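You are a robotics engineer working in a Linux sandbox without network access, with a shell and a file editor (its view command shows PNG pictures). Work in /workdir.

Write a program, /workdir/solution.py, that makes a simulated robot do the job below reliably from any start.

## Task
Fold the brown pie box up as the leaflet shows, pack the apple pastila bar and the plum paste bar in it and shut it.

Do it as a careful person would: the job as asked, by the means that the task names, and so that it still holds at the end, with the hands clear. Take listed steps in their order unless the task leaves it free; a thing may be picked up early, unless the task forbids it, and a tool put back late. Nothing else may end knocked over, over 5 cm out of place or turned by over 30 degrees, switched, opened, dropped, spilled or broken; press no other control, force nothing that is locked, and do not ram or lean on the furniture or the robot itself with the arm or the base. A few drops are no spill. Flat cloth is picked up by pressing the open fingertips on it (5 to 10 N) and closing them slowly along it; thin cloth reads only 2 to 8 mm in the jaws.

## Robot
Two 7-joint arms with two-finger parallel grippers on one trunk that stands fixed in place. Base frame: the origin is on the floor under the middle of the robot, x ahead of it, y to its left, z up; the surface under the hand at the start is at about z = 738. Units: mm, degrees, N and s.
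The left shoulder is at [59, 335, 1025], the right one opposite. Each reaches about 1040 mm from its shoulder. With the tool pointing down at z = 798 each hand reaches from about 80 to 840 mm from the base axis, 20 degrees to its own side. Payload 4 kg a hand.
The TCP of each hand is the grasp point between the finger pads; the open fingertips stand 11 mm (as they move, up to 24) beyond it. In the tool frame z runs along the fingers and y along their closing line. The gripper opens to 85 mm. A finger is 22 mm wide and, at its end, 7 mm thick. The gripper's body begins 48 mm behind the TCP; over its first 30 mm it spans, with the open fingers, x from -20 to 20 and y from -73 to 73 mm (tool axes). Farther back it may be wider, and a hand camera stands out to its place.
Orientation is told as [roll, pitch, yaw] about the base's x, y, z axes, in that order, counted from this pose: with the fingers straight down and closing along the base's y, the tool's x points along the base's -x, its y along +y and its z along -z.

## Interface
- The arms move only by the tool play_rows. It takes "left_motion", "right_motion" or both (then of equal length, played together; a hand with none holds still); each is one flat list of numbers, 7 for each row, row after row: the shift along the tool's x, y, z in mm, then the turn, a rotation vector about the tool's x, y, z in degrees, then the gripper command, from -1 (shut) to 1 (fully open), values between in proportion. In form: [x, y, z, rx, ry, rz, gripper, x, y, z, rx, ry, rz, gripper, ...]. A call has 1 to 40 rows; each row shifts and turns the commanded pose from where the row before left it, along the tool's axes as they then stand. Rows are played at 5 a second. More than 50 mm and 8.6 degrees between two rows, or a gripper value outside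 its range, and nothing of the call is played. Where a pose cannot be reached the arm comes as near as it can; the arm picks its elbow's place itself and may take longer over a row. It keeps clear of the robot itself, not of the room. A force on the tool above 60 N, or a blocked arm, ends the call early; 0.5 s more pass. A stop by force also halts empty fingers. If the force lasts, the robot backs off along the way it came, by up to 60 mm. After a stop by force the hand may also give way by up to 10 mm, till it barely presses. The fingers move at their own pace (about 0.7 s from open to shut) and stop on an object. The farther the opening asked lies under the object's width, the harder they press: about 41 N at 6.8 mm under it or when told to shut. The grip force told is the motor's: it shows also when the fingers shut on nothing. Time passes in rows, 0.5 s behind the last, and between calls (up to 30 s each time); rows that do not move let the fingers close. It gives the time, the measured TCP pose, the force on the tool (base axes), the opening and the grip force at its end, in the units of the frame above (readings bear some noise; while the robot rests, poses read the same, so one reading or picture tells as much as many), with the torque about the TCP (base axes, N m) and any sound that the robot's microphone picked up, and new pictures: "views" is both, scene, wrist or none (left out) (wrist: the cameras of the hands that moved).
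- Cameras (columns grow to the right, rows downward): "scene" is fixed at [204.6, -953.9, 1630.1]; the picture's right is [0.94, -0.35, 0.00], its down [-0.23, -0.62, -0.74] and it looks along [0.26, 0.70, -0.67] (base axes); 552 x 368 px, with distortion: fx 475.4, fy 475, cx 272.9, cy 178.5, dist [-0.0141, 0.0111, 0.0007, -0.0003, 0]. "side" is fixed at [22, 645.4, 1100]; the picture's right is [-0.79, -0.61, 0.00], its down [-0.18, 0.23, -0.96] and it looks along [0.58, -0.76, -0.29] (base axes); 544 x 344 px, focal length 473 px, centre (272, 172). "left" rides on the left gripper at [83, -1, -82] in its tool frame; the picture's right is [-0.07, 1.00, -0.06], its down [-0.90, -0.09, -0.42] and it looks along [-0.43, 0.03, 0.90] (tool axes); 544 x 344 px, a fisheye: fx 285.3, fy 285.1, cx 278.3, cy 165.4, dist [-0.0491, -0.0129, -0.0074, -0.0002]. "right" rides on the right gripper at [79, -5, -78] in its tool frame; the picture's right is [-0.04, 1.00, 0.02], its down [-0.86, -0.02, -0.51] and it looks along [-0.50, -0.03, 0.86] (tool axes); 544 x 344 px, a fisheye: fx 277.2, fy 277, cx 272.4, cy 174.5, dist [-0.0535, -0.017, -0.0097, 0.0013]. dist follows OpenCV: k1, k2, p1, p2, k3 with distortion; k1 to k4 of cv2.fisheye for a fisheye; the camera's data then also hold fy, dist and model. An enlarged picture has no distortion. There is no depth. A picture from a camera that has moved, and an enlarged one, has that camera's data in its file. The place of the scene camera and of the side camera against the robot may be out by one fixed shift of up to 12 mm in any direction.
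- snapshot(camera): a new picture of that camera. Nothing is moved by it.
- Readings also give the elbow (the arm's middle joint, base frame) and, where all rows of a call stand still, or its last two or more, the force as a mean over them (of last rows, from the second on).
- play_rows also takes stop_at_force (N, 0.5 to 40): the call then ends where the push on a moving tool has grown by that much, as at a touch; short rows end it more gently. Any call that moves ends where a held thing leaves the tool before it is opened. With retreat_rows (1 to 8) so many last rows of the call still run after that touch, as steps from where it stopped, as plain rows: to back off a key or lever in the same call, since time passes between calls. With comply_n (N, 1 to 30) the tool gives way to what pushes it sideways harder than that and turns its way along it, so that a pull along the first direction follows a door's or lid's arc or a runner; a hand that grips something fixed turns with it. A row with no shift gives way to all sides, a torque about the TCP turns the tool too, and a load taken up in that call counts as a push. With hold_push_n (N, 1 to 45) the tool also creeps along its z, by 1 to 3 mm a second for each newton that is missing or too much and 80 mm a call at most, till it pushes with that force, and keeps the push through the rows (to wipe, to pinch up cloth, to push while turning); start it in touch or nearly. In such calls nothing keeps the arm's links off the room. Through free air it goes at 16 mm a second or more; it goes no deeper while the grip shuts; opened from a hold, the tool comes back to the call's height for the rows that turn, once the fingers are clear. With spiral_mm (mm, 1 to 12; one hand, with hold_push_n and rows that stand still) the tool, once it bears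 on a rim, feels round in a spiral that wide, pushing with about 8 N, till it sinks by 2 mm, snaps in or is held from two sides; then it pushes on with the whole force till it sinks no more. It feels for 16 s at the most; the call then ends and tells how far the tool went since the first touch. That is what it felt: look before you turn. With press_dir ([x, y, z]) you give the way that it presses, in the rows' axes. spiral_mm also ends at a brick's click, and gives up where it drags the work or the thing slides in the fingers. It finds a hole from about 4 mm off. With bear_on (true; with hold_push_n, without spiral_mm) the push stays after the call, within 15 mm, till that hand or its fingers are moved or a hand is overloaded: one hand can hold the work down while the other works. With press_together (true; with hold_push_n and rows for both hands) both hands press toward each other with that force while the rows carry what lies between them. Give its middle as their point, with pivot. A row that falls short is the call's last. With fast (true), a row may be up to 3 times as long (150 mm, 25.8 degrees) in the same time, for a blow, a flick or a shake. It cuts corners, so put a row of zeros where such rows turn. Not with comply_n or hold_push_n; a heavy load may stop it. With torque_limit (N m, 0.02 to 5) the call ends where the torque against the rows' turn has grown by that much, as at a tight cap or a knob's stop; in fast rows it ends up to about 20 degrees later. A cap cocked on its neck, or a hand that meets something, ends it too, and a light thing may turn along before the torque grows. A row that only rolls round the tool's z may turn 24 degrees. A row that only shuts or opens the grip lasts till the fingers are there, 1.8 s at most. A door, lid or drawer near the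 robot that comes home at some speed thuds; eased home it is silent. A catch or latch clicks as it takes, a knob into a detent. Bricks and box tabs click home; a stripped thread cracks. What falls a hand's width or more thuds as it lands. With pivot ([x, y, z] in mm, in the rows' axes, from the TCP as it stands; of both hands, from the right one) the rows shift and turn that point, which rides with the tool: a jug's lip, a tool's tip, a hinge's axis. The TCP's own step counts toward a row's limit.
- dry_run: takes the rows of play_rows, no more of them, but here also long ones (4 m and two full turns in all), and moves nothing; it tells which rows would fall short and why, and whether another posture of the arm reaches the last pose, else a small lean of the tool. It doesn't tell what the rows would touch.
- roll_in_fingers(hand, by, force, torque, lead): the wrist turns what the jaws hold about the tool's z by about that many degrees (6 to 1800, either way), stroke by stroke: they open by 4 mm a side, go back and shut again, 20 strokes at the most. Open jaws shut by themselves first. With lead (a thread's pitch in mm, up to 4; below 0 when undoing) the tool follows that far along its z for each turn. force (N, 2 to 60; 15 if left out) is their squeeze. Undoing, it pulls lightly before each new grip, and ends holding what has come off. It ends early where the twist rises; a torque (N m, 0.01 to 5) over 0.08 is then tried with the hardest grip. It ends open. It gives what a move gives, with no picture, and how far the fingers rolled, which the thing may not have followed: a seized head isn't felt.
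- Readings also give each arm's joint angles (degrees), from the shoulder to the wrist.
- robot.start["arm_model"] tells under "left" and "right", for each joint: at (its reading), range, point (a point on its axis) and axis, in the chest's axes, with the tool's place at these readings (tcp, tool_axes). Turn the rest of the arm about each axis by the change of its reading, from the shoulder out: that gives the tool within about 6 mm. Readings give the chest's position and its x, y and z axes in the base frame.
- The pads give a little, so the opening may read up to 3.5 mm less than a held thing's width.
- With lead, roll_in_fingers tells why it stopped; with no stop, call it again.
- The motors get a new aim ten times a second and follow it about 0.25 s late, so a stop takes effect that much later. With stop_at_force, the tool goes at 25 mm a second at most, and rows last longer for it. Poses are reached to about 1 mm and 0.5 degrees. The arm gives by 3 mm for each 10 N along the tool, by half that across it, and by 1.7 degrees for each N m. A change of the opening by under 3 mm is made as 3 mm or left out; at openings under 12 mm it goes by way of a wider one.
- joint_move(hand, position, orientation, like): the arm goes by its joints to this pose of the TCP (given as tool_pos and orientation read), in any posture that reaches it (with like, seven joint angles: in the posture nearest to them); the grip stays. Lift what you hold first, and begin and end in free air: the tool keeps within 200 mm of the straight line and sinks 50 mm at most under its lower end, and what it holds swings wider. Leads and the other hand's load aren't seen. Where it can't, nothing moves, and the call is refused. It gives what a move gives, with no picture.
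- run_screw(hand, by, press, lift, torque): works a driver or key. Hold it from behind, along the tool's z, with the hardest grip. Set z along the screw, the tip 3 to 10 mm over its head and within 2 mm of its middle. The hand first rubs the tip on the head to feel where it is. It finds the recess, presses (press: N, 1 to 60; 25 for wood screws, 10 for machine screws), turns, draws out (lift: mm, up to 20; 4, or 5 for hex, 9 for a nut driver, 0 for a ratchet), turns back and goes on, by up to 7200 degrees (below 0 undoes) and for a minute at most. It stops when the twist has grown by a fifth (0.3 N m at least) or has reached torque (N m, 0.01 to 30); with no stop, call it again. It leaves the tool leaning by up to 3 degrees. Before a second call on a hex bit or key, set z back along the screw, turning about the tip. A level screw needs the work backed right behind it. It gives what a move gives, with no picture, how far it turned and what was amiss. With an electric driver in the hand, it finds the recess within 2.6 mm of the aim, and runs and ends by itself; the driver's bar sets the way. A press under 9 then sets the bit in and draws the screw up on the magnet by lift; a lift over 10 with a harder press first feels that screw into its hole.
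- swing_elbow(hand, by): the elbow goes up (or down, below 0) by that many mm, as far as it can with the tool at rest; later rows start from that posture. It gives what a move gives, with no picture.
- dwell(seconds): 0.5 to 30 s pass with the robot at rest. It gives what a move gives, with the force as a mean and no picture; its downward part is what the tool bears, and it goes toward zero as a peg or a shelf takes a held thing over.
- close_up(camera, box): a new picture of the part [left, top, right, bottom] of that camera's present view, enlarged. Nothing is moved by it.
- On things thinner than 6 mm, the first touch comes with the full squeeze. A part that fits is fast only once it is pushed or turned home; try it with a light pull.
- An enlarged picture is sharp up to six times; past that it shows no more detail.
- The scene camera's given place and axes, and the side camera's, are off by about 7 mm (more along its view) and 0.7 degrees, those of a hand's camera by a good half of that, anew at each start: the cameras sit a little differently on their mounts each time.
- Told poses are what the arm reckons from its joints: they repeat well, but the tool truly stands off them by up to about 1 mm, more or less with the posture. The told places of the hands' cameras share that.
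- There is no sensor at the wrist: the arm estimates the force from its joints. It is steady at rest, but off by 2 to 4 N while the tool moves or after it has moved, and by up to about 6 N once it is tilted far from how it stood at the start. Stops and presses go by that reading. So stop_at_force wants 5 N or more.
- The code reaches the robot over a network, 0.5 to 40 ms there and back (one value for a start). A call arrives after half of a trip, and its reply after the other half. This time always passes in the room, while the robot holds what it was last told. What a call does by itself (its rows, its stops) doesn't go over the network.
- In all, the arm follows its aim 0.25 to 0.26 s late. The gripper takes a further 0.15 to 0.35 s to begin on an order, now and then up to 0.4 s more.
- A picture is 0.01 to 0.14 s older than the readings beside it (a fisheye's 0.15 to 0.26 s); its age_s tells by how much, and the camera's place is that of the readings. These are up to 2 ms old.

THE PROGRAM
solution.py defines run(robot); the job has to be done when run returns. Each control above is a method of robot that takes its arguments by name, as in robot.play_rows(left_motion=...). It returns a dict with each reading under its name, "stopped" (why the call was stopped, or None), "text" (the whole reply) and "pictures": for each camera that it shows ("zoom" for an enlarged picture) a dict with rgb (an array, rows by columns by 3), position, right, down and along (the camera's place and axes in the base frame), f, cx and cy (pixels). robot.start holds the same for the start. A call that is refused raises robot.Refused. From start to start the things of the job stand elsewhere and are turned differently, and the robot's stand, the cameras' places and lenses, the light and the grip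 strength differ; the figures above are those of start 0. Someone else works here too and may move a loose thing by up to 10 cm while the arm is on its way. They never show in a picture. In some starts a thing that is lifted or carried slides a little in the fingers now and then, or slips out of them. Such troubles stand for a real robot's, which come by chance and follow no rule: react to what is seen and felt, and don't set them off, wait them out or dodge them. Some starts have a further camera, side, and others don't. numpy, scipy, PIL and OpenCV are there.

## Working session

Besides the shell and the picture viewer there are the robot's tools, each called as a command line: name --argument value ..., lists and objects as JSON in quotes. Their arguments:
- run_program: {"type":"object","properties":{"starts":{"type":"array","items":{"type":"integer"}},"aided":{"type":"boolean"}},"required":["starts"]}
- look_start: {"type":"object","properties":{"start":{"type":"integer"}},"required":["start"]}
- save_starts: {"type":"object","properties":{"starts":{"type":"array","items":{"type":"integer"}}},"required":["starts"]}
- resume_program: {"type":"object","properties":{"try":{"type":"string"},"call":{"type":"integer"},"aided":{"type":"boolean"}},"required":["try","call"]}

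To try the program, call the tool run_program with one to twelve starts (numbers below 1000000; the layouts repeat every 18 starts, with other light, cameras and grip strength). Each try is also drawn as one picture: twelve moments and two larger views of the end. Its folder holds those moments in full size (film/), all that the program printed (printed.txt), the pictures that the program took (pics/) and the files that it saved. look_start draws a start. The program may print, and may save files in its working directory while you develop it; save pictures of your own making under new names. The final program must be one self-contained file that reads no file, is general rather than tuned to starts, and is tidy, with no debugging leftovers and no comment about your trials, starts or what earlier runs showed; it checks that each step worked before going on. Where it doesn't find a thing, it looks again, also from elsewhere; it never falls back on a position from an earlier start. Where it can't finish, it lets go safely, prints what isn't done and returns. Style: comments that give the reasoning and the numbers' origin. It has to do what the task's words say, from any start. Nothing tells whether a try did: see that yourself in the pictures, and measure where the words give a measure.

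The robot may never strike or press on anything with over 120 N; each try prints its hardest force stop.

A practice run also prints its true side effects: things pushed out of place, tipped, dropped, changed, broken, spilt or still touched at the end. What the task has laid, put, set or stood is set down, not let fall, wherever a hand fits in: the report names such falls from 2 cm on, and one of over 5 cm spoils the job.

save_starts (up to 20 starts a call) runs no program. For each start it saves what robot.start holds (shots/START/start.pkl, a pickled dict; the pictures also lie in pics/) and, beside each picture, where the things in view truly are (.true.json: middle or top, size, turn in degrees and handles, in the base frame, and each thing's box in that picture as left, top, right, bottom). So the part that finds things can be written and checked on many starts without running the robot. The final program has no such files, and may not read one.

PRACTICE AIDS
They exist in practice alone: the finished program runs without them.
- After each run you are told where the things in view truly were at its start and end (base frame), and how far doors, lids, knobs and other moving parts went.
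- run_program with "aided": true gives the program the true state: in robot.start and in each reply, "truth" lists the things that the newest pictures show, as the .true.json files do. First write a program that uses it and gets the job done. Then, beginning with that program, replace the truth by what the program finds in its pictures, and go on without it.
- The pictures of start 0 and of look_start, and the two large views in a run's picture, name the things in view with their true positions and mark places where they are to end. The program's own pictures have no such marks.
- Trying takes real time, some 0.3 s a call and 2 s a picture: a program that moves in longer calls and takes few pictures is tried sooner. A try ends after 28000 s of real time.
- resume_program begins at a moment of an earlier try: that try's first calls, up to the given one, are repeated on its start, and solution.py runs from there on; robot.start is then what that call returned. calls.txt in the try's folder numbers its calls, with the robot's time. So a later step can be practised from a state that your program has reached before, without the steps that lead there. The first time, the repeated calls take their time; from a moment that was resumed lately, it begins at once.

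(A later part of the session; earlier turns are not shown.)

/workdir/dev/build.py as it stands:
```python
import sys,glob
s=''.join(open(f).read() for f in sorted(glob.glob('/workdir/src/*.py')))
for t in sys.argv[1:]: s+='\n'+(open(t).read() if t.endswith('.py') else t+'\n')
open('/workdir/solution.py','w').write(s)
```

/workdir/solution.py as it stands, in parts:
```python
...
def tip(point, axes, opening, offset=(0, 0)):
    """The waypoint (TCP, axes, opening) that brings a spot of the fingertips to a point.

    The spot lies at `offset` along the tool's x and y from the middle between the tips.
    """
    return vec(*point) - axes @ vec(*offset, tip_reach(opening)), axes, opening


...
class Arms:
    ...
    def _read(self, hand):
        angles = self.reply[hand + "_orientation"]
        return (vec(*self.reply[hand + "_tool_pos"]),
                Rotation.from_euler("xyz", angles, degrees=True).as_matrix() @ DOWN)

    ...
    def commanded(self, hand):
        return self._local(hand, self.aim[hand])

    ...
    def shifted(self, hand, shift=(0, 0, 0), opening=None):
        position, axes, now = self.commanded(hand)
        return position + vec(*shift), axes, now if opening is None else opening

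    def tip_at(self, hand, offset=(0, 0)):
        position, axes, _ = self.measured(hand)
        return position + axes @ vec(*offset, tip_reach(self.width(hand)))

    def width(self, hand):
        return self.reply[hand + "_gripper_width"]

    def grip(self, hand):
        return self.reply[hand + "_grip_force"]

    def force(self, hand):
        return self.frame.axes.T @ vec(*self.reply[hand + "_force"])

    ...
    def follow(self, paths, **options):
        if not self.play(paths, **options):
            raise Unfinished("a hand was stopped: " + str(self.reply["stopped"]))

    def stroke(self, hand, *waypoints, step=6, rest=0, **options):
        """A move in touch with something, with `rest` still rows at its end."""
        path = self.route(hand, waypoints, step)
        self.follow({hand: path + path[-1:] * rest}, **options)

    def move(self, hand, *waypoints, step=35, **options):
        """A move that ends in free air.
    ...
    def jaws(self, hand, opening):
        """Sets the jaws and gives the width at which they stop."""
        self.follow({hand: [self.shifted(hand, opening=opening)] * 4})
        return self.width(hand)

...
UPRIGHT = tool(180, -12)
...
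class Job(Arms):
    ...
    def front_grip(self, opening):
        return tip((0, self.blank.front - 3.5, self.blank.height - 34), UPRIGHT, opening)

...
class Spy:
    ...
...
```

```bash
        self.follow({"left": [self.tipped(grip, tilt) for tilt in down], "right": [
            self.tipped(self.lid_push(1.2 * (TILT - tilt), 0.3 * (TILT - tilt), 0.46, 0, tilt), tilt)
            for tilt in down]})
        states = [*steps((1.2 * TILT, 0.3 * TILT, 0.46), (90, 22, 0.48), 16), *[(90, 22, 0.48)] * 24,
                  *steps((90, 22, 0.48), (24, 4, 0.48), 16)]
        self.follow({"right": [self.lid_push(*state) for state in states]})
        self.move("right", self.behind_lid())
        self.jaws("left", 30)
        self.move("left", self.shifted("left", (0, 0, 90)), step=20)

    def behind_lid(self):
        position, axes, opening = self.lid_push(24, 4, 0.48)
        return position + 150 * backward(30), axes, opening

    def locate_tray(self):
        self.look("left", (30, 20, 260), self.frame.axes @ tool(180, -18))

    # ------------------------------------------------------------------------ the bars

    def seek(self, name):
        """Finds a bar; gives its place as (middle of its top, yaw) in the box's frame."""
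        hue, table = BARS[name], self.frame.origin[2]
        board = self.frame.from_base(self.board)
        for eye in [board + (*shift, 380) for shift in (
                (0, 0), (150, 0), (-130, 0), (0, 200), (0, -150))] + [vec(20, 60, 330)]:
            found = find_bar(self.look("left", eye, tool(180, -24)), hue, table)
            if found:
                top, yaw = self.bar_place(*found)
                axes = about_z(yaw) @ UPRIGHT
                view = self.look("left", top + (0, 0, 110) + axes @ EYE, self.frame.axes @ axes)
                found = find_bar(view, hue, table)
            if found:
                return self.bar_place(*found)
        raise Unfinished(f"the {name} can't be found")

    def bar_place(self, frame, top):
        """Of a bar's two ways round, that one is taken which leans the hand toward its shoulder."""
        out = frame.origin - SHOULDER["left"]
        middle = (np.degrees(np.arctan2(out[1], out[0])) * 3 + self.frame.yaw) / 4
        yaw = (frame.yaw - middle + 90) % 180 + middle - 90
        return self.frame.from_base(frame.origin) + (0, 0, top), yaw - self.frame.yaw

    def grip_gently(self):
        """Closes on a bar with about 3 N; gives the opening that does so, or None.

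        Jaws that are stopped over a millimetre short of their aim squeeze with 20 N, which
        dents the paste. They make no change under 3 mm, so each trial starts from wider.
        """
        for opening in np.arange(BAR_WIDTH + 1, BAR_WIDTH - 4, -0.4):
            self.follow({"left": [self.shifted("left", opening=opening + 3.5)] * 3
                         + [self.shifted("left", opening=opening)] * 4})
            if self.grip("left") >= 2.3:
                return opening
        return None

    def carry_bar(self, name, y):
        """Brings a bar to lie across the tray at Y = y; says whether it got there."""
        def at(top, yaw, rise, opening):
            position, axes, _ = tip(vec(*top) + (0, 0, rise), about_z(yaw) @ UPRIGHT, BAR_WIDTH)
            return position, axes, opening

        top, yaw = self.seek(name)
        # Only the thin fingertips fit beside the other bar with room to spare. They centre
        # the bar before the fingers go deeper.
        self.move("left", at(top, yaw, 45, BAR_WIDTH + 12), at(top, yaw, 8, BAR_WIDTH + 12))
        self.stroke("left", at(top, yaw, -4.5, BAR_WIDTH + 12), step=4)
        self.jaws("left", BAR_WIDTH + 3)
        self.stroke("left", at(top, yaw, -14, BAR_WIDTH + 3), step=4)
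        opening = self.grip_gently()
        goal, over = vec(2, y, 3 + BAR_HEIGHT), self.blank.height + 20
        if opening:
            self.move("left", at((*top[:2], over), yaw, 0, opening),
                      at((*goal[:2], over), 0, 0, opening), step=20)
        arrived = opening and self.grip("left") > 0.8
        if arrived:
            self.stroke("left", at(goal, 0, -4, opening), step=12)
            self.stroke("left", at(goal, 0, -13, opening), step=3, rest=1)
        self.jaws("left", BAR_WIDTH + 4)
        self.move("left", self.shifted("left", (0, 0, 80)), step=15)
        return arrived

    def pack(self, name, y):
        for _ in range(4):
            self.locate_tray()
            if self.carry_bar(name, y):
                return
        raise Unfinished(f"the {name} can't be carried")

    def pack_apple_bar(self):
        """The knuckles don't fit next to the front wall, so this bar is pushed there."""
        front = self.blank.front
        self.pack("apple pastila bar", front - 72)

        def behind_bar(y, z):
            return tip((2, y - BAR_WIDTH / 2, z), UPRIGHT, 0, (0, -7))

        self.move("left", behind_bar(front - 81, 90))
        self.stroke("left", behind_bar(front - 81, 18), step=15)
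        self.stroke("left", behind_bar(front - 38, 18), behind_bar(front - 46, 18), step=4)
        self.move("left", behind_bar(front - 46, 100), step=20)

    def pack_plum_bar(self):
        front = self.blank.front
        self.pack("plum paste bar", min(front - 100, -20))

    # ------------------------------------------------------------------------ shutting

    def shut(self):
        """The right hand pushes the lid over while the left one tucks the flap in."""
        blank, front = self.blank, self.blank.front
        self.locate_tray()
        fence, horn = tool(90, 0, 55), tool(90, -12, 8)
        # The back wall is stiffer than the light tray's hold on the table: fence the tray in.
        self.move("left", tip((0, front + 40, 100), fence, 60),
                  tip((0, front + 14, 0.6 * blank.height), fence, 60, (11, 0)))
        self.stroke("left", tip((0, front + 3, 0.6 * blank.height), fence, 60, (11, 0)))
        # At these angles of the lid, the flap's edge is 20 mm over the rim and 16 mm under it.
        ajar, entered = np.degrees(np.arccos((blank.flap + vec(20, -16)) / blank.lid))

        def push(wall, lid, into=0):
            return self.lid_push(wall, lid, np.interp(lid, (10, 60, 90), (0.46, 0.52, 0.6)), into)

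        def flap_edge(lid, angle):
            return (self.lid_point(90, lid, blank.lid) + (0, 2, 0)
                    + blank.flap * backward(90 + lid + angle) + 1.5 * backward(lid + angle))

        def tuck(point):
            return tip(point, horn, 24, (11, 0))

        self.move("right", self.behind_lid(), self.lid_push(24, 4, 0.48))
        # The back wall has to stand before the lid bends far, or the wings meet the back ears.
        self.stroke("right", *[push(*state) for state in (
            (45, 10), (65, 15), (90, 25), (90, 45), (90, ajar))], step=5)
        self.move("left", tip((0, front + 60, 50), fence, 24),
                  tuck(flap_edge(ajar, 40) + (0, 20, -18)), step=20)
        self.stroke("left", *[tuck(flap_edge(ajar, angle) + (0, -2.5, -18))
                              for angle in steps(30, 102, 7)], step=4)
        z, lids = flap_edge(ajar, 102)[2] - 18, steps(ajar, entered, 10)
        self.follow({"left": [tuck((0, min(flap_edge(lid, 102)[1], front - 11), z)) for lid in lids],
                     "right": [push(90, lid) for lid in lids]})
        self.move("left", tuck((0, front + 5, z + 5)), tuck((0, front + 60, z + 30)), step=8)
        self.stroke("right", push(90, 82), push(90, 90), push(90, 90, 4.5), step=3, rest=25)
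        self.move("right", push(90, 90, -5), push(90, 90, -150), step=10)
        self.park("right")
        self.look("left", (30, 20, 260), self.frame.axes @ tool(180, -18))
        self.look("left", (0, front + 110, 230), self.frame.axes @ tool(270, 0, 15))
        self.park("left")

    def let_go(self):
        """Frees both hands from whatever they hold, and lifts them clear."""
        for hand in reversed(HANDS):
            try:
                if hand in self.bearing:
                    self.release(hand)
                self.jaws(hand, min(85, self.width(hand) + 10))
                self.move(hand, self.shifted(hand, -60 * self.commanded(hand)[1][:, 2]), step=15)
            except (Unfinished, self.robot.Refused) as trouble:
                print(f"The {hand} hand can't be lifted clear: {trouble}")


STEPS = [(Job.survey, "find the flat box"), (Job.place_blank, "hold it down"),
         (Job.fold_sides, "fold the side walls"), (Job.fold_ears, "fold the ears"),
         (Job.raise_front, "raise the front wall"), (Job.roll_inner_wall, "lock the inner wall"),
         (Job.take_tray, "take hold of the tray"), (Job.crease_lid, "crease the lid"),
         (Job.square_wings, "fold the wings"), (Job.raise_back, "raise the back wall"),
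         (Job.pack_apple_bar, "pack the apple pastila bar"),
         (Job.pack_plum_bar, "pack the plum paste bar"), (Job.shut, "shut the box")]


def run(robot):
    job = Job(robot)
    for index, (step, _) in enumerate(STEPS):
        try:
            step(job)
        except (Unfinished, robot.Refused) as trouble:
            job.let_go()
            print(f"Stopped: {trouble}. Not done:", ", ".join(name for _, name in STEPS[index:]))
            return
    print("The box is folded, packed and shut.")
E
python3 - <<'E'
s=open('/workdir/src/c_job.py').read()
old=s[s.index('        self.follow({"left": [pad(4, 0.72'):s.index('        if not 1.2 < self.width("left") < 6')]
s=s.replace(old,'''        self.stroke("left", *[pad(4, 0.72 * height, UPRIGHT, opening) for opening in range(66, 0, -9)],
                    pinch(0, 0), step=20, rest=3)
''')
open('/workdir/src/c_job.py','w').write(s)
s=open('/workdir/src/a_base.py').read()
s=s.replace('''        return Frame(*self.to_base((x, y, z)), self.yaw + yaw)
''','''        return Frame(*self.to_base((x, y, z)), self.yaw + yaw)

    def near(self, other, distance, angle):
        return (np.linalg.norm(self.origin - other.origin) < distance
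                and abs(self.yaw - other.yaw) < angle)
''')
open('/workdir/src/a_base.py','w').write(s)
s=open('/workdir/src/b_vision.py').read()
s=s.replace('''        return min(places, key=lambda place: place[0])[1]
''','''        return min(places, key=lambda place: place[0])[1]

    def way(self, start, goal, spots):
        """Frames from start to goal, turning early, evenly or late: whichever has most room."""
        shift, yaw = goal.origin - start.origin, goal.yaw - start.yaw
        parts = steps(0, 1, 2 + int(np.linalg.norm(shift) / 5 + abs(yaw) / 1.5))
        ways = [[Frame(*(start.origin + shift * np.interp(k, shifting, (0, 1))),
                       start.yaw + yaw * np.interp(k, turning, (0, 1))) for k in parts]
                for shifting, turning in (((0, 1), (0, 1)), ((0, 0.6), (0.4, 1)), ((0.4, 1), (0, 0.6)))]
        points = np.array(spots, float)[:, :3] * (1, 1, 0)
        return min(ways, key=lambda way: sum(
            max(0, 15 - self.clearance(frame.to_base(points)).min()) ** 2 for frame in way))
''')
open('/workdir/src/b_vision.py','w').write(s)
E
cat > dev/t_log.py <<'E'
# ---- development wrapper: logs the truth, hides it from the job
import pickle,sys,zlib,base64,time,traceback
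FROM=None; UNTIL=None; STATE=None
_SH={'right side':'ns','left side':'fs','right front ear':'nfe','left front ear':'ffe','right back ear':'nbe','left back ear':'fbe','front wall':'fw','wall top':'wt','inner wall':'iw','back wall':'bw','lid':'lid','right lid wing':'nw','left lid wing':'fwg','lid flap':'flap'}
_f=lambda v:'['+' '.join(f'{x:.0f}' for x in v)+']'
def LOG(*a):
    with open('log.txt','a') as f: print(*a,file=f)
class Spy:
    def __init__(s,r):
        s.r=r; s.Refused=r.Refused; s.T={}; s.n=0; s.shown={}; s.pos={}; s.job=None; s.start=s.note(r.start); s.peak=0
    def note(s,r):
        r=dict(r)
        for t in r.pop('truth',None) or []: s.T[t['name']]=t
        return r
    def angles(s): return {v:s.T['brown pie box '+k]['now'] for k,v in _SH.items() if 'brown pie box '+k in s.T}
    def __getattr__(s,name):
        def call(**kw):
            r=s.note(getattr(s.r,name)(**kw)); s.n+=1; j=s.job; fr=sys._getframe(1)
            while fr.f_code.co_name in('play','follow','stroke','move','jaws','look','both'): fr=fr.f_back
            o=f"{s.n} {fr.f_code.co_name}+{fr.f_lineno-fr.f_code.co_firstlineno}"; old=j.reply; j.reply=r
            for h in HANDS:
                if h+'_motion' in kw: o+=f" | {h[0]} p{_f(j.tip_at(h))} e{_f(j.measured(h)[0]-j.commanded(h)[0])} F{_f(j.force(h))} g{j.width(h):.1f}/{j.grip(h):.0f}"
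            j.reply=old; o+=' |'
            for k,a in s.angles().items():
                if abs(a-s.shown.get(k,0))>1.5: o+=f' {k}={a:.0f}'; s.shown[k]=a
            for k,t in s.T.items():
                if k.startswith('brown pie box '): continue
                p=np.r_[j.frame.from_base(t['centre']),(t.get('yaw',0)-j.frame.yaw+90)%180-90,t.get('tilt',0)]; key=p if k[0]=='b' else np.r_[t['centre'],t.get('yaw',0)]
                if k in s.pos and abs(key-s.pos[k]).max()>1.6: o+=f' {k[:5]}{_f(p)}'; s.pos[k]=key
                s.pos.setdefault(k,key)
            extra=[l[:110] for l in r['text'].split('\n') if l and not l.startswith(('clock','left_','right_','chest','right joints','left joints','stops so far')) and 'as much as was asked' not in l]
            LOG(o,*extra); return r
        return call
_fit=fit
def fit(*a,**k):
    r=_fit(*a,**k); LOG('   fit',np.round(r[0].origin,1),round(r[0].yaw,1),np.round(r[1],1),round(r[2],2)); return r
_look=Job.look; VIEWS=[]
def look(self,*a):
    v=_look(self,*a); p=dict(self.reply['pictures'][v.hand]); p['rgb']=cv2.imencode('.png',p['rgb'])[1]
    VIEWS.append(dict(p=p,hand=v.hand,n=self.robot.n,step=self.robot.step,mount=v.mount,frame=(*self.frame.origin,self.frame.yaw),T=dict(self.robot.T),blank=self.blank and (2*self.blank.side,2*self.blank.front,self.blank.height))); return v
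Job.look=look
def _pack(x):
    if isinstance(x,(Frame,Blank,Table,Plan)): return ('@',type(x).__name__,{k:_pack(v.astype(np.int16) if k=='distance' else v) for k,v in vars(x).items() if k!='points'})
    return x
def _unpack(x):
    if isinstance(x,tuple) and len(x)==3 and isinstance(x[0],str) and x[0]=='@':
        o=object.__new__(globals()[x[1]]); vars(o).update({k:_unpack(v.astype(float) if k=='distance' else v) for k,v in x[2].items()}); return o
    return x
def run(robot):
    spy=Spy(robot); job=spy.job=Job(spy); states={}; names=[s.__name__ for s,_ in STEPS]; shown={}; out=[]
    if STATE:
        spy.n,st=pickle.loads(zlib.decompress(base64.b64decode(STATE))); vars(job).update({k:_unpack(v) for k,v in st.items()})
    try:
        for name in names[names.index(FROM or names[0]):names.index(UNTIL or names[-1])+1]:
            states[name]=(spy.n,pickle.loads(pickle.dumps({k:_pack(v) for k,v in vars(job).items() if k not in('robot','reply')}))); spy.step=name
            LOG('==',name); getattr(job,name)()
            if name=='survey': out.append(f'WLH{_f([2*job.blank.side,2*job.blank.front,job.blank.height])}')
            if name in('place_blank','take_tray'): out.append('@'+_f([*job.frame.origin[:2],job.frame.yaw]))
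            ch={k:a for k,a in spy.angles().items() if abs(a-shown.get(k,0))>3}; shown.update(ch)
            if ch: out.append(' '.join(f'{k}{a:.0f}' for k,a in ch.items()))
        out.append('DONE')
    except (Unfinished,robot.Refused) as e: out.append(f'FAILED {name} call {spy.n}: {e}')
    except Exception: out.append(traceback.format_exc()[-700:])
    print('; '.join(out)); pickle.dump(states,open('states.pkl','wb')); pickle.dump(VIEWS,open('views.pkl','wb'))
E
cat > dev/resume.py <<'E'
"""python3 dev/resume.py RUNDIR STEP [UNTIL]: builds a solution that goes on from that step"""
import sys,pickle,zlib,base64,subprocess,glob
d=glob.glob('/workdir/runs/'+sys.argv[1]+'*')[0]; st=pickle.load(open(d+'/states.pkl','rb'))[sys.argv[2]]
open('/workdir/tmp/state.py','w').write(f"FROM={sys.argv[2]!r}; UNTIL={(sys.argv[3:] or [None])[0]!r}; STATE={base64.b64encode(zlib.compress(pickle.dumps(st)))!r}\n")
subprocess.run(['python3','/workdir/dev/build.py','/workdir/dev/t_log.py','/workdir/tmp/state.py']); print(d,'call',st[0])
E
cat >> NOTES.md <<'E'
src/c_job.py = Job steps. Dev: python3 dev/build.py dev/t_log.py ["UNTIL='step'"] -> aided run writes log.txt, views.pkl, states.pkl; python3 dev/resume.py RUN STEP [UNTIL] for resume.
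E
python3 dev/build.py dev/t_log.py && python3 -c "import solution" && python3 -m pyflakes solution.py 2>/dev/null | head
```

```text
(no output)
```

run_program --starts '[16,9]' --aided true

```text
start 16: the program ran to its end; ended at 360 s after 117 calls; force stops 0; side effects: pie box is still touched; picture: runs/047_start16/film.png
truly, at the start (base frame, mm): brown pie box middle [550.0, -223.0, 742.0], turned 166.0 degrees; apple pastila bar middle [498.0, 128.0, 761.0], turned 167.0 degrees; brown pie box inside top [550.0, -225.0, 743.0], turned 166.0 degrees; plum paste bar middle [519.0, 204.0, 761.0], turned 170.0 degrees; sweets board middle [517.0, 166.0, 747.0], turned 75.0 degrees; brown pie box right side middle [450.0, -199.0, 742.0], turned to -0.0 degrees (shut 90.0, open 0.0); brown pie box right back ear middle [424.0, -306.0, 742.0], turned to 0.0 degrees (shut 90.0, open 0.0); brown pie box back wall middle [524.0, -333.0, 742.0], turned to -0.0 degrees (shut 90.0, open 0.0); brown pie box right front ear middle [476.0, -93.0, 742.0], turned to -0.0 degrees (shut 90.0, open 0.0); brown pie box left side middle [651.0, -248.0, 742.0], turned to -0.0 degrees (shut 90.0, open 0.0); brown pie box front wall middle [577.0, -114.0, 742.0], turned to -0.0 degrees (shut 90.0, open 0.0); brown pie box left back ear middle [625.0, -354.0, 742.0], turned to 0.0 degrees (shut 90.0, open 0.0); brown pie box right lid wing middle [408.0, -420.0, 742.0], turned to 0.0 degrees (shut 90.0, open 0.0); brown pie box lid middle [499.0, -438.0, 742.0], turned to 0.0 degrees (shut 90.0, open 0.0); brown pie box wall top middle [584.0, -82.0, 742.0], turned to -0.0 degrees (shut 90.0, open 0.0); brown pie box inner wall middle [592.0, -51.0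, 742.0], turned to 0.0 degrees (shut 90.0, open 0.0)
truly, at the end (base frame, mm): brown pie box middle [537.0, -209.0, 742.0], turned 168.0 degrees; apple pastila bar middle [498.0, 128.0, 761.0], turned 167.0 degrees; brown pie box inside top [537.0, -210.0, 743.0], turned 168.0 degrees; plum paste bar middle [519.0, 204.0, 761.0], turned 170.0 degrees; brown pie box inner wall middle [556.0, -119.0, 804.0], turned to 64.4 degrees (shut 90.0, open 0.0); brown pie box right back ear middle [475.0, -279.0, 772.0], turned to 87.5 degrees (shut 90.0, open 0.0); brown pie box left back ear middle [566.0, -299.0, 773.0], turned to 86.9 degrees (shut 90.0, open 0.0); brown pie box right front ear middle [508.0, -119.0, 772.0], turned to 87.1 degrees (shut 90.0, open 0.0); brown pie box wall top middle [562.0, -92.0, 791.0], turned to 44.3 degrees (shut 90.0, open 0.0); brown pie box back wall middle [514.0, -319.0, 742.0], turned to 0.0 degrees (shut 90.0, open 0.0); brown pie box front wall middle [558.0, -109.0, 765.0], turned to 51.7 degrees (shut 90.0, open 0.0); brown pie box right side middle [463.0, -193.0, 771.0], turned to 87.6 degrees (shut 90.0, open 0.0); brown pie box left side middle [612.0, -224.0, 771.0], turned to 86.1 degrees (shut 90.0, open 0.0); brown pie box left front ear middle [601.0, -138.0, 773.0], turned to 87.1 degrees (shut 90.0, open 0.0); brown pie box lid middle [492.0, -424.0, 742.0], turned to -0.0 degrees (shut 90.0, open 0.0); brown pie box left lid wing middle [581.0, -447.0, 742.0], turned to 0.0 degrees (shut 90.0, open 0.0)
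truly, parts that move: brown pie box right side turns from 90 (shut) to 0 (open) degrees: -0 at the start, -0 to 161 on the way, 87.6 at the end; brown pie box right back ear turns from 90 (shut) to 0 (open) degrees: 0 at the start, -77.6 to 150.6 on the way, 87.5 at the end; brown pie box back wall turns from 90 (shut) to 0 (open) degrees: -0 at the start, -0.2 to 1.1 on the way, 0 at the end; brown pie box right front ear turns from 90 (shut) to 0 (open) degrees: -0 at the start, -78 to 150 on the way, 87.1 at the end; brown pie box left side turns from 90 (shut) to 0 (open) degrees: -0 at the start, -0 to 160 on the way, 86.1 at the end; brown pie box front wall turns from 90 (shut) to 0 (open) degrees: -0 at the start, -0.4 to 90.4 on the way, 51.7 at the end; brown pie box left back ear turns from 90 (shut) to 0 (open) degrees: 0 at the start, -73.8 to 149.7 on the way, 86.9 at the end; brown pie box right lid wing turns from 90 (shut) to 0 (open) degrees: 0 at the start, 0 to 0 on the way, 0 at the end
WLH[148 168 58]; @[540 -212 -12]; ns87 fs85 nfe-38 ffe-34 nbe-37 fbe-34; nfe87 ffe87 nbe88 fbe87; fw31 wt29 iw9; FAILED roll_inner_wall call 117: the inner wall's tabs haven't clicked home

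start 9: the program ran to its end; ended at 111 s after 36 calls; force stops 0; side effects: none; picture: runs/047_start9/film.png
truly, at the start (base frame, mm): brown pie box middle [623.0, -236.0, 747.0], turned 172.0 degrees; apple pastila bar middle [591.0, 150.0, 764.0], turned 125.0 degrees; brown pie box inside top [623.0, -237.0, 748.0], turned 172.0 degrees; plum paste bar middle [558.0, 79.0, 764.0], turned -57.0 degrees; brown pie box right back ear middle [505.0, -315.0, 747.0], turned to 0.0 degrees (shut 90.0, open 0.0); brown pie box right lid wing middle [502.0, -410.0, 747.0], turned to 0.0 degrees (shut 90.0, open 0.0); brown pie box back wall middle [610.0, -331.0, 747.0], turned to -0.0 degrees (shut 90.0, open 0.0); brown pie box lid middle [597.0, -421.0, 747.0], turned to 0.0 degrees (shut 90.0, open 0.0); brown pie box right side middle [519.0, -221.0, 747.0], turned to -0.0 degrees (shut 90.0, open 0.0); brown pie box lid flap middle [585.0, -506.0, 747.0], turned to 0.0 degrees (shut 90.0, open 0.0); brown pie box left back ear middle [714.0, -345.0, 747.0], turned to 0.0 degrees (shut 90.0, open 0.0); brown pie box left lid wing middle [691.0, -437.0, 747.0], turned to 0.0 degrees (shut 90.0, open 0.0); brown pie box right front ear middle [533.0, -122.0, 747.0], turned to -0.0 degrees (shut 90.0, open 0.0); brown pie box left side middle [728.0, -251.0, 747.0], turned to -0.0 degrees (shut 90.0, open 0.0); brown pie box front wall middle [637.0, -141.0, 747.0], turned to -0.0 degrees (shut 90.0, open 0.0); brown pie box wall top middle [641.0, -113.0, 747.0], turned to -0.0 degrees (shut 90.0, open 0.0)
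truly, at the end (base frame, mm): brown pie box middle [548.0, -216.0, 747.0], turned 172.0 degrees; apple pastila bar middle [591.0, 150.0, 764.0], turned 125.0 degrees; brown pie box inside top [548.0, -217.0, 748.0], turned 172.0 degrees; plum paste bar middle [558.0, 79.0, 764.0], turned -57.0 degrees; brown pie box back wall middle [534.0, -311.0, 747.0], turned to -0.0 degrees (shut 90.0, open 0.0); brown pie box front wall middle [562.0, -120.0, 747.0], turned to 0.0 degrees (shut 90.0, open 0.0); brown pie box right side middle [443.0, -200.0, 747.0], turned to 0.0 degrees (shut 90.0, open 0.0); brown pie box left side middle [653.0, -231.0, 747.0], turned to 0.0 degrees (shut 90.0, open 0.0); brown pie box wall top middle [566.0, -93.0, 747.0], turned to -0.0 degrees (shut 90.0, open 0.0); brown pie box right back ear middle [430.0, -295.0, 747.0], turned to 0.0 degrees (shut 90.0, open 0.0); brown pie box right front ear middle [458.0, -102.0, 747.0], turned to 0.0 degrees (shut 90.0, open 0.0); brown pie box left back ear middle [639.0, -325.0, 747.0], turned to 0.0 degrees (shut 90.0, open 0.0); brown pie box left front ear middle [667.0, -132.0, 747.0], turned to 0.0 degrees (shut 90.0, open 0.0); brown pie box inner wall middle [570.0, -67.0, 747.0], turned to -0.0 degrees (shut 90.0, open 0.0); brown pie box lid middle [521.0, -401.0, 747.0], turned to 0.0 degrees (shut 90.0, open 0.0); brown pie box right lid wing middle [427.0, -390.0, 747.0], turned to 0.0 degrees (shut 90.0, open 0.0)
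truly, parts that move: brown pie box right back ear turns from 90 (shut) to 0 (open) degrees: 0 at the start, 0 to 0 on the way, 0 at the end; brown pie box right lid wing turns from 90 (shut) to 0 (open) degrees: 0 at the start, 0 to 0 on the way, 0 at the end; brown pie box back wall turns from 90 (shut) to 0 (open) degrees: -0 at the start, -0 to -0 on the way, -0 at the end; brown pie box lid turns from 90 (shut) to 0 (open) degrees: 0 at the start, 0 to 0 on the way, 0 at the end; brown pie box right side turns from 90 (shut) to 0 (open) degrees: -0 at the start, -0 to -0 on the way, 0 at the end; brown pie box lid flap turns from 90 (shut) to 0 (open) degrees: 0 at the start, 0 to 0 on the way, 0 at the end; brown pie box left back ear turns from 90 (shut) to 0 (open) degrees: 0 at the start, 0 to 0 on the way, 0 at the end; brown pie box left lid wing turns from 90 (shut) to 0 (open) degrees: 0 at the start, 0 to 0 on the way, 0 at the end
WLH[163 144 48]; FAILED place_blank call 36: the flat box can't be slid into reach
```

```bash
cd /workdir && cut -c1-150 runs/047_start9/log.txt | sed -n 14,48p; echo; cut -c1-170 runs/047_start16/log.txt | sed -n '/== fold_sides/,$p' | grep -v fold_ear+
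```

```text
9 survey+18 | l p[-44 61 188] e[0 1 1] F[0 -0 -0] g85.1/0 |
10 survey+19 | l p[-17 103 114] e[0 -0 -0] F[-0 -1 -0] g85.1/0 |
11 park+1 | l p[-280 583 281] e[1 1 0] F[-0 1 -1] g85.1/0 |
12 survey+21 | r p[-1 1 35] e[-1 1 -0] F[0 -0 0] g0.0/25 |
13 feel+2 | r p[-1 2 10] e[-0 0 35] F[-2 -1 2] g0.0/22 |
14 feel+6 | r p[-1 2 10] e[0 0 3] F[-4 -2 7] g0.0/22 |
15 survey+23 | r p[-1 1 87] e[0 -0 0] F[-0 1 -2] g0.0/26 |
   fit [ 623.5 -234.8  744.7] -8.2 [163.4 144.1  48.6] 0.99
   fit [ 624.  -235.3  744.7] -7.8 [162.7 143.6  48.2] 0.94
== place_blank
16 locate+6 | r p[-38 -60 229] e[-0 -0 0] F[1 -1 -2] g85.1/0 | brown[-1 -1 2 -0 0]
   fit [ 624.2 -235.   744.7] -7.8 [] 0.98
17 place_blank+19 | r p[1 -0 6] e[1 -0 0] F[0 -1 2] g85.1/0 |
18 place_blank+21 | r p[-78 10 2] e[4 1 -5] F[4 -2 11] g88.0/5 | brown[-74 9 2 -0 0]
19 place_blank+22 | r p[-82 9 41] e[-0 0 -55] F[-2 -1 -1] g85.1/0 | stopped in row 3 (right hand): the held thing left the tool; the commanded pose is
20 place_blank+22 | r p[-82 8 96] e[-0 -0 0] F[-0 -0 0] g85.1/0 |
21 locate+6 | r p[-38 -60 228] e[0 -0 -0] F[-1 -0 -1] g85.1/0 |
   fit [ 614.6 -223.4  744.7] -6.7 [] 0.24
   fit [ 552.7 -215.8  744.7] -7.4 [] 0.91
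   fit [ 552.7 -215.8  744.7] -7.4 [] 0.91
   fit [ 552.7 -215.8  744.7] -7.4 [] 0.91
22 place_blank+19 | r p[0 0 5] e[-0 0 -1] F[-1 -1 1] g85.1/0 | brown[-1 -0 2 -1 0]
23 place_blank+21 | r p[-4 1 3] e[4 1 -3] F[3 -1 12] g86.0/1 | brown[-4 -1 2 -1 0]
24 place_blank+22 | r p[-8 -1 85] e[1 -0 -11] F[-1 -0 -1] g85.1/0 |
25 locate+6 | r p[-38 -59 229] e[-0 1 0] F[-0 -1 -1] g85.1/0 |
   fit [ 549.5 -215.1  744.7] -7.9 [] 0.98
26 place_blank+19 | r p[-1 -0 5] e[-1 -0 -1] F[-0 -2 2] g85.1/0 | brown[-0 -1 2 -0 0]
27 place_blank+21 | r p[-1 0 3] e[4 1 -3] F[1 -2 12] g85.7/1 |
28 place_blank+22 | r p[-4 -0 86] e[1 0 -10] F[-1 -0 0] g85.1/0 |
29 locate+6 | r p[-39 -60 228] e[-1 0 -0] F[-2 -1 -2] g85.1/0 |
   fit [ 549.7 -215.2  744.7] -7.9 [] 0.96
30 place_blank+19 | r p[-0 -0 6] e[-0 -0 -0] F[-1 -0 1] g85.1/0 |
31 place_blank+21 | r p[-1 0 3] e[5 1 -3] F[2 -2 10] g85.7/1 |
32 place_blank+22 | r p[-5 -1 86] e[0 -0 -10] F[-2 -2 -0] g85.1/0 |
33 locate+6 | r p[-37 -60 228] e[1 0 -0] F[-0 -1 -1] g85.1/0 |

== fold_sides
26 lift_edge+16 | r p[-149 -22 9] e[-0 -1 0] F[-1 0 3] g0.0/27 |
27 lift_edge+17 | r p[-148 -21 0] e[-0 0 2] F[-2 1 6] g0.0/27 |
28 lift_edge+19 | r p[-137 -20 0] e[-6 1 2] F[-9 2 7] g0.0/26 |
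29 lift_edge+23 | r p[-126 -21 32] e[-5 0 -1] F[-11 0 -1] g0.0/27 | ns=34
30 lift_edge+25 | r p[-151 -20 23] e[2 1 0] F[0 0 0] g0.0/27 | ns=11
31 fold_side+20 | r p[-109 -21 44] e[-4 -0 1] F[-6 -2 5] g0.0/27 | ns=67 brown[2 -0 2 0 0]
32 fold_side+22 | r p[-47 -22 27] e[-3 -0 3] F[-7 -0 9] g0.0/26 | ns=140 nfe=-10 nbe=-10
33 fold_side+26 | r p[-40 -21 14] e[-0 -0 2] F[-8 -2 24] g0.0/27 | ns=161 nfe=-78 nbe=-78
34 fold_side+28 | r p[-107 -22 92] e[-1 -1 -8] F[1 -1 -0] g0.0/27 | ns=87 nfe=-38 nbe=-37
35 locate+6 | r p[-37 -153 188] e[1 1 -1] F[0 1 -0] g84.8/0 |
   fit [ 541.7 -212.4  739.8] -11.9 [] 0.98
36 lift_edge+16 | r p[147 -20 9] e[-1 1 0] F[1 0 -1] g0.0/30 |
37 lift_edge+17 | r p[149 -21 0] e[1 0 2] F[-1 1 5] g0.0/30 |
38 lift_edge+19 | r p[137 -21 0] e[6 -0 2] F[9 1 1] g0.0/30 |
39 lift_edge+23 | r p[125 -22 34] e[4 -1 1] F[8 0 1] g0.0/30 | fs=35 brown[-1 -1 2 -0 0]
40 lift_edge+25 | r p[153 -21 23] e[0 0 0] F[-2 1 2] g0.0/30 | fs=11
41 fold_side+20 | r p[108 -21 45] e[3 0 1] F[4 1 -1] g0.0/30 | fs=69
42 fold_side+22 | r p[48 -22 29] e[3 -0 5] F[4 -0 9] g0.0/30 | fs=138 ffe=-6 fbe=-6
43 fold_side+26 | r p[42 -21 15] e[3 0 3] F[-2 -2 21] g0.0/30 | fs=160 ffe=-74 fbe=-74
44 fold_side+28 | r p[107 -22 90] e[0 -0 -10] F[-1 -0 -1] g0.0/30 | fs=85 ffe=-34 fbe=-34
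45 locate+6 | r p[-38 -154 189] e[-0 0 0] F[1 1 0] g85.1/0 |
   fit [ 540.4 -212.9  739.8] -12.4 [] 0.98
== fold_ears
60 release+4 | l p[-7 54 6] e[-5 2 -3] F[0 -0 1] g0.0/29 | brown[-4 3 2 0 0]
61 release+6 | l p[-3 56 81] e[-1 4 -3] F[-0 -1 0] g0.0/30 |
62 locate+6 | r p[-37 -154 188] e[0 0 -1] F[-0 1 -1] g84.8/0 |
   fit [ 536.4 -208.5  739.8] -12.2 [] 0.96
63 hold+2 | l p[20 184 75] e[-0 0 -0] F[1 1 1] g0.0/28 | brown[1 -0 2 0 0]
64 hold+3 | l p[20 184 9] e[-0 -0 0] F[-1 3 1] g0.0/29 |
65 hold+4 | l p[21 183 4] e[0 -1 -5] F[-2 1 39] g0.0/29 |
66 locate+6 | r p[-39 -154 189] e[-1 -0 0] F[1 -1 -1] g84.8/0 |
   fit [ 536.8 -209.2  739.8] -12.4 [] 0.96
== raise_front
81 hold+2 | r p[0 -32 74] e[0 -1 -1] F[-0 2 0] g0.0/30 |
82 hold+3 | r p[-0 -32 8] e[0 -0 -1] F[-1 -1 1] g0.0/30 |
83 hold+4 | r p[0 -31 7] e[-0 0 -2] F[-3 -1 40] g0.0/27 |
84 release+4 | l p[16 186 6] e[-3 2 -3] F[0 1 2] g0.0/30 |
85 release+6 | l p[17 187 80] e[-1 3 -5] F[1 1 1] g0.0/29 |
86 locate+6 | l p[-28 162 119] e[0 0 0] F[-0 -1 -0] g84.8/0 |
   fit [ 536.4 -208.6  739.8] -12.6 [] 0.89
87 lift_edge+16 | l p[-0 220 9] e[0 0 -0] F[-1 -0 -0] g0.0/29 |
88 lift_edge+17 | l p[0 220 3] e[0 -0 5] F[-3 1 7] g0.0/29 |
89 lift_edge+19 | l p[1 209 3] e[1 6 2] F[-3 7 5] g0.0/29 |
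90 lift_edge+23 | l p[1 190 45] e[1 3 2] F[-2 10 5] g0.0/29 | wt=24 iw=22
91 lift_edge+25 | l p[-1 221 26] e[-1 -4 1] F[0 -1 1] g0.0/29 | wt=7 iw=6
92 raise_front+21 | l p[-0 179 35] e[0 0 -1] F[-1 -0 1] g70.3/0 |
93 raise_front+22 | l p[-1 178 10] e[-0 -1 2] F[-1 -1 2] g70.3/0 |
94 raise_front+23 | l p[-1 115 48] e[-0 1 0] F[0 3 1] g71.0/1 | fw=9 wt=48 iw=22
95 raise_front+26 | l p[0 143 42] e[-0 -4 1] F[1 -5 -2] g3.3/32 | fw=11 wt=57
96 raise_front+30 | l p[-2 113 85] e[-1 -2 -8] F[2 -4 -8] g3.3/32 | fw=60 wt=21 iw=7
97 raise_front+31 | l p[-2 128 71] e[-2 -6 -4] F[1 -8 -8] g3.3/32 | fw=43 wt=31 iw=14
98 raise_front+32 | l p[-3 128 74] e[-2 -7 -5] F[0 -0 -1] g50.5/0 | fw=33 iw=9
99 raise_front+33 | l p[-0 144 134] e[1 -0 0] F[-0 1 -0] g50.2/0 | fw=31 wt=29
== roll_inner_wall
100 roll_inner_wall+14 | l p[1 229 64] e[0 1 0] F[-1 -2 -0] g70.3/0 |
101 roll_inner_wall+16 | l p[1 86 60] e[-1 -1 2] F[-1 0 3] g70.3/2 | fw=80 wt=66 iw=19
102 roll_inner_wall+16 | l p[-1 75 26] e[-1 -2 3] F[-2 -3 3] g21.1/13 | ns=90 fs=90 nfe=90 ffe=90 fw=89 wt=92 iw=70
103 roll_inner_wall+19 | l p[-1 81 27] e[-1 0 3] F[-2 1 4] g9.6/23 | wt=70 iw=110
104 roll_inner_wall+22 | l p[-2 80 28] e[-2 -0 3] F[-1 0 0] g40.3/0 |
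105 roll_inner_wall+23 | l p[-1 79 82] e[-1 -1 1] F[1 -1 -1] g40.3/0 |
106 roll_inner_wall+25 | l p[-0 78 83] e[-0 0 -0] F[1 -1 -2] g0.0/26 |
107 roll_inner_wall+26 | l p[0 78 68] e[1 0 0] F[1 -0 0] g0.0/27 |
108 roll_inner_wall+27 | l p[1 77 65] e[1 -1 -3] F[-7 4 20] g0.0/28 |
109 roll_inner_wall+29 | l p[0 77 86] e[0 -0 -18] F[-0 -0 -0] g0.0/27 | ns=88 fs=86 nfe=87 ffe=87 fw=52 wt=47 iw=64
110 roll_inner_wall+25 | l p[30 78 83] e[0 0 -1] F[-1 -0 0] g0.0/27 |
111 roll_inner_wall+26 | l p[31 78 68] e[1 0 0] F[-1 -1 -0] g0.0/27 | wt=49
112 roll_inner_wall+27 | l p[31 72 63] e[0 -5 -5] F[-10 2 30] g0.0/27 | ns=90 fs=90 nfe=93 ffe=96 fw=57 wt=42 iw=77
113 roll_inner_wall+29 | l p[30 78 72] e[0 -0 -32] F[-1 -1 -1] g0.0/27 | ns=88 fs=86 nfe=87 ffe=87 fw=52 wt=44 iw=67
114 roll_inner_wall+25 | l p[-30 79 83] e[-0 1 -0] F[-1 0 0] g0.0/27 | iw=64
115 roll_inner_wall+26 | l p[-29 77 68] e[1 -1 0] F[-0 0 1] g0.0/27 | fw=51 wt=49 iw=66
116 roll_inner_wall+27 | l p[-29 72 63] e[1 -5 -5] F[-10 2 30] g0.0/27 | ns=90 fs=90 nfe=95 ffe=98 fw=55 wt=44 iw=76
117 roll_inner_wall+29 | l p[-29 77 75] e[1 -1 -28] F[-1 -1 -2] g0.0/26 | ns=88 fs=86 nfe=87 ffe=87 fw=52 iw=64
```

```bash
cd /workdir && python3 dev/resume.py 047_start16 roll_inner_wall roll_inner_wall && cat > tmp/x.py <<'E'
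def ang(self,tag):
    a=self.robot.angles(); print(tag,{k:a[k] for k in('fw','wt','iw','nfe','ffe')},round(self.width('left'),1),self.grip('left'),_f(self.force('left')),np.round(self.tip_at('left'),1),self.heard)
def zoom(self):
    self.robot.close_up(camera='right',box=[100,20,440,240])
def roll_inner_wall(self):
    front, height = self.blank.front, self.blank.height
    self.robot.n=102; self.aim['left']=self._read('left'); self.opening['left']=20
    self.robot.snapshot(camera='right')
    for w in (17,13,9,6,0):
        self.follow({"left": [self.front_grip(w)]*4}); ang(self,f'w{w}')
    self.jaws('left',40); ang(self,'open'); zoom(self)
    self.move("left", self.shifted("left", (0, 0, 55)), step=12,views='wrist'); ang(self,'up')
    self.move("left", tip((0, front - 6, height + 25), UPRIGHT, 0))
    for z in (8,6,4,2,0,-3,-6,-10,-14):
        self.stroke("left", tip((0, front - 6, height + z), UPRIGHT, 0),rest=1); ang(self,f'z{z}')
    zoom(self)
    self.move("left", tip((0, front - 6, height + 25), UPRIGHT, 0),step=3); ang(self,'off')
Job.roll_inner_wall=roll_inner_wall
E
cat tmp/x.py >> solution.py
```

```text
/workdir/runs/047_start16 call 99
```

resume_program --try "047_start16" --call 102 --aided true

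```text
start 16: the program ran to its end; ended at 359 s after 21 calls; force stops 0; side effects: pie box is still touched; picture: runs/048_start16/film.png
truly, at the start (base frame, mm): brown pie box middle [550.0, -223.0, 742.0], turned 166.0 degrees; apple pastila bar middle [498.0, 128.0, 761.0], turned 167.0 degrees; brown pie box inside top [550.0, -225.0, 743.0], turned 166.0 degrees; plum paste bar middle [519.0, 204.0, 761.0], turned 170.0 degrees; sweets board middle [517.0, 166.0, 747.0], turned 75.0 degrees; brown pie box right side middle [450.0, -199.0, 742.0], turned to -0.0 degrees (shut 90.0, open 0.0); brown pie box right back ear middle [424.0, -306.0, 742.0], turned to 0.0 degrees (shut 90.0, open 0.0); brown pie box back wall middle [524.0, -333.0, 742.0], turned to -0.0 degrees (shut 90.0, open 0.0); brown pie box right front ear middle [476.0, -93.0, 742.0], turned to -0.0 degrees (shut 90.0, open 0.0); brown pie box left side middle [651.0, -248.0, 742.0], turned to -0.0 degrees (shut 90.0, open 0.0); brown pie box front wall middle [577.0, -114.0, 742.0], turned to -0.0 degrees (shut 90.0, open 0.0); brown pie box left back ear middle [625.0, -354.0, 742.0], turned to 0.0 degrees (shut 90.0, open 0.0); brown pie box right lid wing middle [408.0, -420.0, 742.0], turned to 0.0 degrees (shut 90.0, open 0.0); brown pie box lid middle [499.0, -438.0, 742.0], turned to 0.0 degrees (shut 90.0, open 0.0); brown pie box wall top middle [584.0, -82.0, 742.0], turned to -0.0 degrees (shut 90.0, open 0.0); brown pie box inner wall middle [592.0, -51.0, 742.0], turned to 0.0 degrees (shut 90.0, open 0.0)
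truly, at the end (base frame, mm): brown pie box middle [537.0, -209.0, 742.0], turned 168.0 degrees; apple pastila bar middle [498.0, 128.0, 761.0], turned 167.0 degrees; brown pie box inside top [537.0, -210.0, 743.0], turned 168.0 degrees; plum paste bar middle [519.0, 204.0, 761.0], turned 170.0 degrees; brown pie box wall top middle [554.0, -130.0, 800.0], turned to 89.2 degrees (shut 90.0, open 0.0); brown pie box right back ear middle [476.0, -279.0, 771.0], turned to 87.5 degrees (shut 90.0, open 0.0); brown pie box left back ear middle [564.0, -298.0, 771.0], turned to 86.9 degrees (shut 90.0, open 0.0); brown pie box inner wall middle [553.0, -133.0, 771.0], turned to 90.1 degrees (shut 90.0, open 0.0); brown pie box front wall middle [554.0, -126.0, 771.0], turned to 89.5 degrees (shut 90.0, open 0.0); brown pie box back wall middle [514.0, -319.0, 742.0], turned to 0.0 degrees (shut 90.0, open 0.0); brown pie box right front ear middle [509.0, -120.0, 771.0], turned to 89.6 degrees (shut 90.0, open 0.0); brown pie box left side middle [610.0, -224.0, 771.0], turned to 89.2 degrees (shut 90.0, open 0.0); brown pie box right side middle [464.0, -193.0, 771.0], turned to 89.2 degrees (shut 90.0, open 0.0); brown pie box left front ear middle [599.0, -139.0, 771.0], turned to 89.6 degrees (shut 90.0, open 0.0); brown pie box lid middle [492.0, -424.0, 742.0], turned to -0.0 degrees (shut 90.0, open 0.0); brown pie box left lid wing middle [581.0, -447.0, 742.0], turned to 0.0 degrees (shut 90.0, open 0.0)
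truly, parts that move: brown pie box right side turns from 90 (shut) to 0 (open) degrees: -0 at the start, -0 to 161 on the way, 89.2 at the end; brown pie box right back ear turns from 90 (shut) to 0 (open) degrees: 0 at the start, -77.6 to 150.6 on the way, 87.5 at the end; brown pie box back wall turns from 90 (shut) to 0 (open) degrees: -0 at the start, -0.2 to 1.1 on the way, 0 at the end; brown pie box right front ear turns from 90 (shut) to 0 (open) degrees: -0 at the start, -78 to 150 on the way, 89.6 at the end; brown pie box left side turns from 90 (shut) to 0 (open) degrees: -0 at the start, -0 to 160 on the way, 89.2 at the end; brown pie box front wall turns from 90 (shut) to 0 (open) degrees: -0 at the start, -0.4 to 90.5 on the way, 89.5 at the end; brown pie box left back ear turns from 90 (shut) to 0 (open) degrees: 0 at the start, -73.8 to 149.7 on the way, 86.9 at the end; brown pie box right lid wing turns from 90 (shut) to 0 (open) degrees: 0 at the start, 0 to 0 on the way, 0 at the end
w17 {'fw': 89.0, 'wt': 90.8, 'iw': 72.2, 'nfe': 89.5, 'ffe': 89.5} 20.8 13.2 [-3 -6 4] [-1.4 75.6 25.4] 
w13 {'fw': 88.9, 'wt': 83.0, 'iw': 83.7, 'nfe': 89.5, 'ffe': 89.5} 18.5 21.4 [-1 -4 3] [-1.3 76.9 26. ] 
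w9 {'fw': 89.4, 'wt': 72.6, 'iw': 100.2, 'nfe': 89.6, 'ffe': 89.5} 13.9 17.6 [-2 -3 6] [-1.4 78.5 26.2] 
w6 {'fw': 90.2, 'wt': 73.7, 'iw': 106.6, 'nfe': 89.7, 'ffe': 89.7} 9.6 25.1 [-2 -1 8] [-1.2 80.6 26.2] 
w0 {'fw': 90.2, 'wt': 73.7, 'iw': 106.5, 'nfe': 89.7, 'ffe': 89.7} 9.6 25.0 [-2 -1 7] [-1.1 80.6 26.2] 
open {'fw': 89.7, 'wt': 74.1, 'iw': 105.0, 'nfe': 89.6, 'ffe': 89.6} 40.3 0.2 [0 0 0] [-1.7 80.4 27.7] 
up {'fw': 89.7, 'wt': 74.2, 'iw': 104.9, 'nfe': 89.6, 'ffe': 89.6} 40.3 0.0 [-1 1 1] [-0.3 81.7 79.3] 
z8 {'fw': 89.7, 'wt': 74.3, 'iw': 104.7, 'nfe': 89.6, 'ffe': 89.6} 0.0 26.2 [-1 1 -1] [-0.3 77.9 66.2] 
z6 {'fw': 89.7, 'wt': 74.7, 'iw': 104.4, 'nfe': 89.6, 'ffe': 89.6} 0.0 26.5 [0 0 1] [-0.2 77.7 64.9] 
z4 {'fw': 89.7, 'wt': 78.7, 'iw': 100.4, 'nfe': 89.6, 'ffe': 89.6} 0.0 26.9 [-1 1 4] [-0.3 77.4 64.4] 
z2 {'fw': 89.9, 'wt': 80.2, 'iw': 99.0, 'nfe': 89.6, 'ffe': 89.9} 0.0 27.0 [-3 1 7] [-0.2 77.1 64.1] click, click
z0 {'fw': 89.9, 'wt': 80.2, 'iw': 99.0, 'nfe': 89.6, 'ffe': 89.9} 0.0 26.4 [-2 1 8] [-0.2 77.1 64.2] click, click
z-3 {'fw': 90.4, 'wt': 80.3, 'iw': 98.9, 'nfe': 90.0, 'ffe': 90.7} 0.0 27.1 [-3 1 12] [-0.  76.5 63.9] click, click
z-6 {'fw': 90.5, 'wt': 80.5, 'iw': 98.7, 'nfe': 90.1, 'ffe': 90.7} 0.0 26.3 [-4 2 16] [-0.  76.5 63.8] click, click
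z-10 {'fw': 90.5, 'wt': 85.0, 'iw': 94.3, 'nfe': 90.1, 'ffe': 90.7} 0.0 27.0 [-6 4 20] [ 0.1 76.  63.4] click, click
z-14 {'fw': 90.5, 'wt': 88.9, 'iw': 90.4, 'nfe': 90.1, 'ffe': 90.5} 0.0 27.1 [-8 5 24] [ 0.1 75.8 62.9] click, click
off {'fw': 89.5, 'wt': 89.2, 'iw': 90.1, 'nfe': 89.6, 'ffe': 89.6} 0.0 26.3 [-1 -1 -1] [ 0.1 77.4 82.6] click, click
ns89 fs89 nfe90 ffe90 nbe88 fbe87 fw90 wt89 iw90; DONE
```

```bash
cd /workdir && python3 dev/resume.py 047_start16 roll_inner_wall roll_inner_wall && cat > tmp/x.py <<'E'
def ang(self,tag):
    a=self.robot.angles(); print(tag,[a[k] for k in('fw','wt','iw')],round(self.width('left'),1),self.grip('left'),_f(self.force('left')),np.round(self.tip_at('left'),1),self.heard)
def roll_inner_wall(self):
    front, height = self.blank.front, self.blank.height
    self.robot.n=103; self.aim['left']=self._read('left'); self.opening['left']=0; ang(self,'start')
    for F in (8,16,24,32,40,45):
        self.follow({"left": [self.commanded("left")] * 5}, hold_push_n=F,press_dir=(-UPRIGHT[2]).tolist(),comply_n=3); ang(self,F)
        if self.tip_at('left')[2]<20: break
    self.follow({"left": [self.commanded("left")] * 10}, hold_push_n=1,press_dir=(-UPRIGHT[2]).tolist(),comply_n=3); ang(self,'ease')
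    self.jaws('left',40); ang(self,'open')
Job.roll_inner_wall=roll_inner_wall
E
cat tmp/x.py >> solution.py
```

```text
/workdir/runs/047_start16 call 99
```

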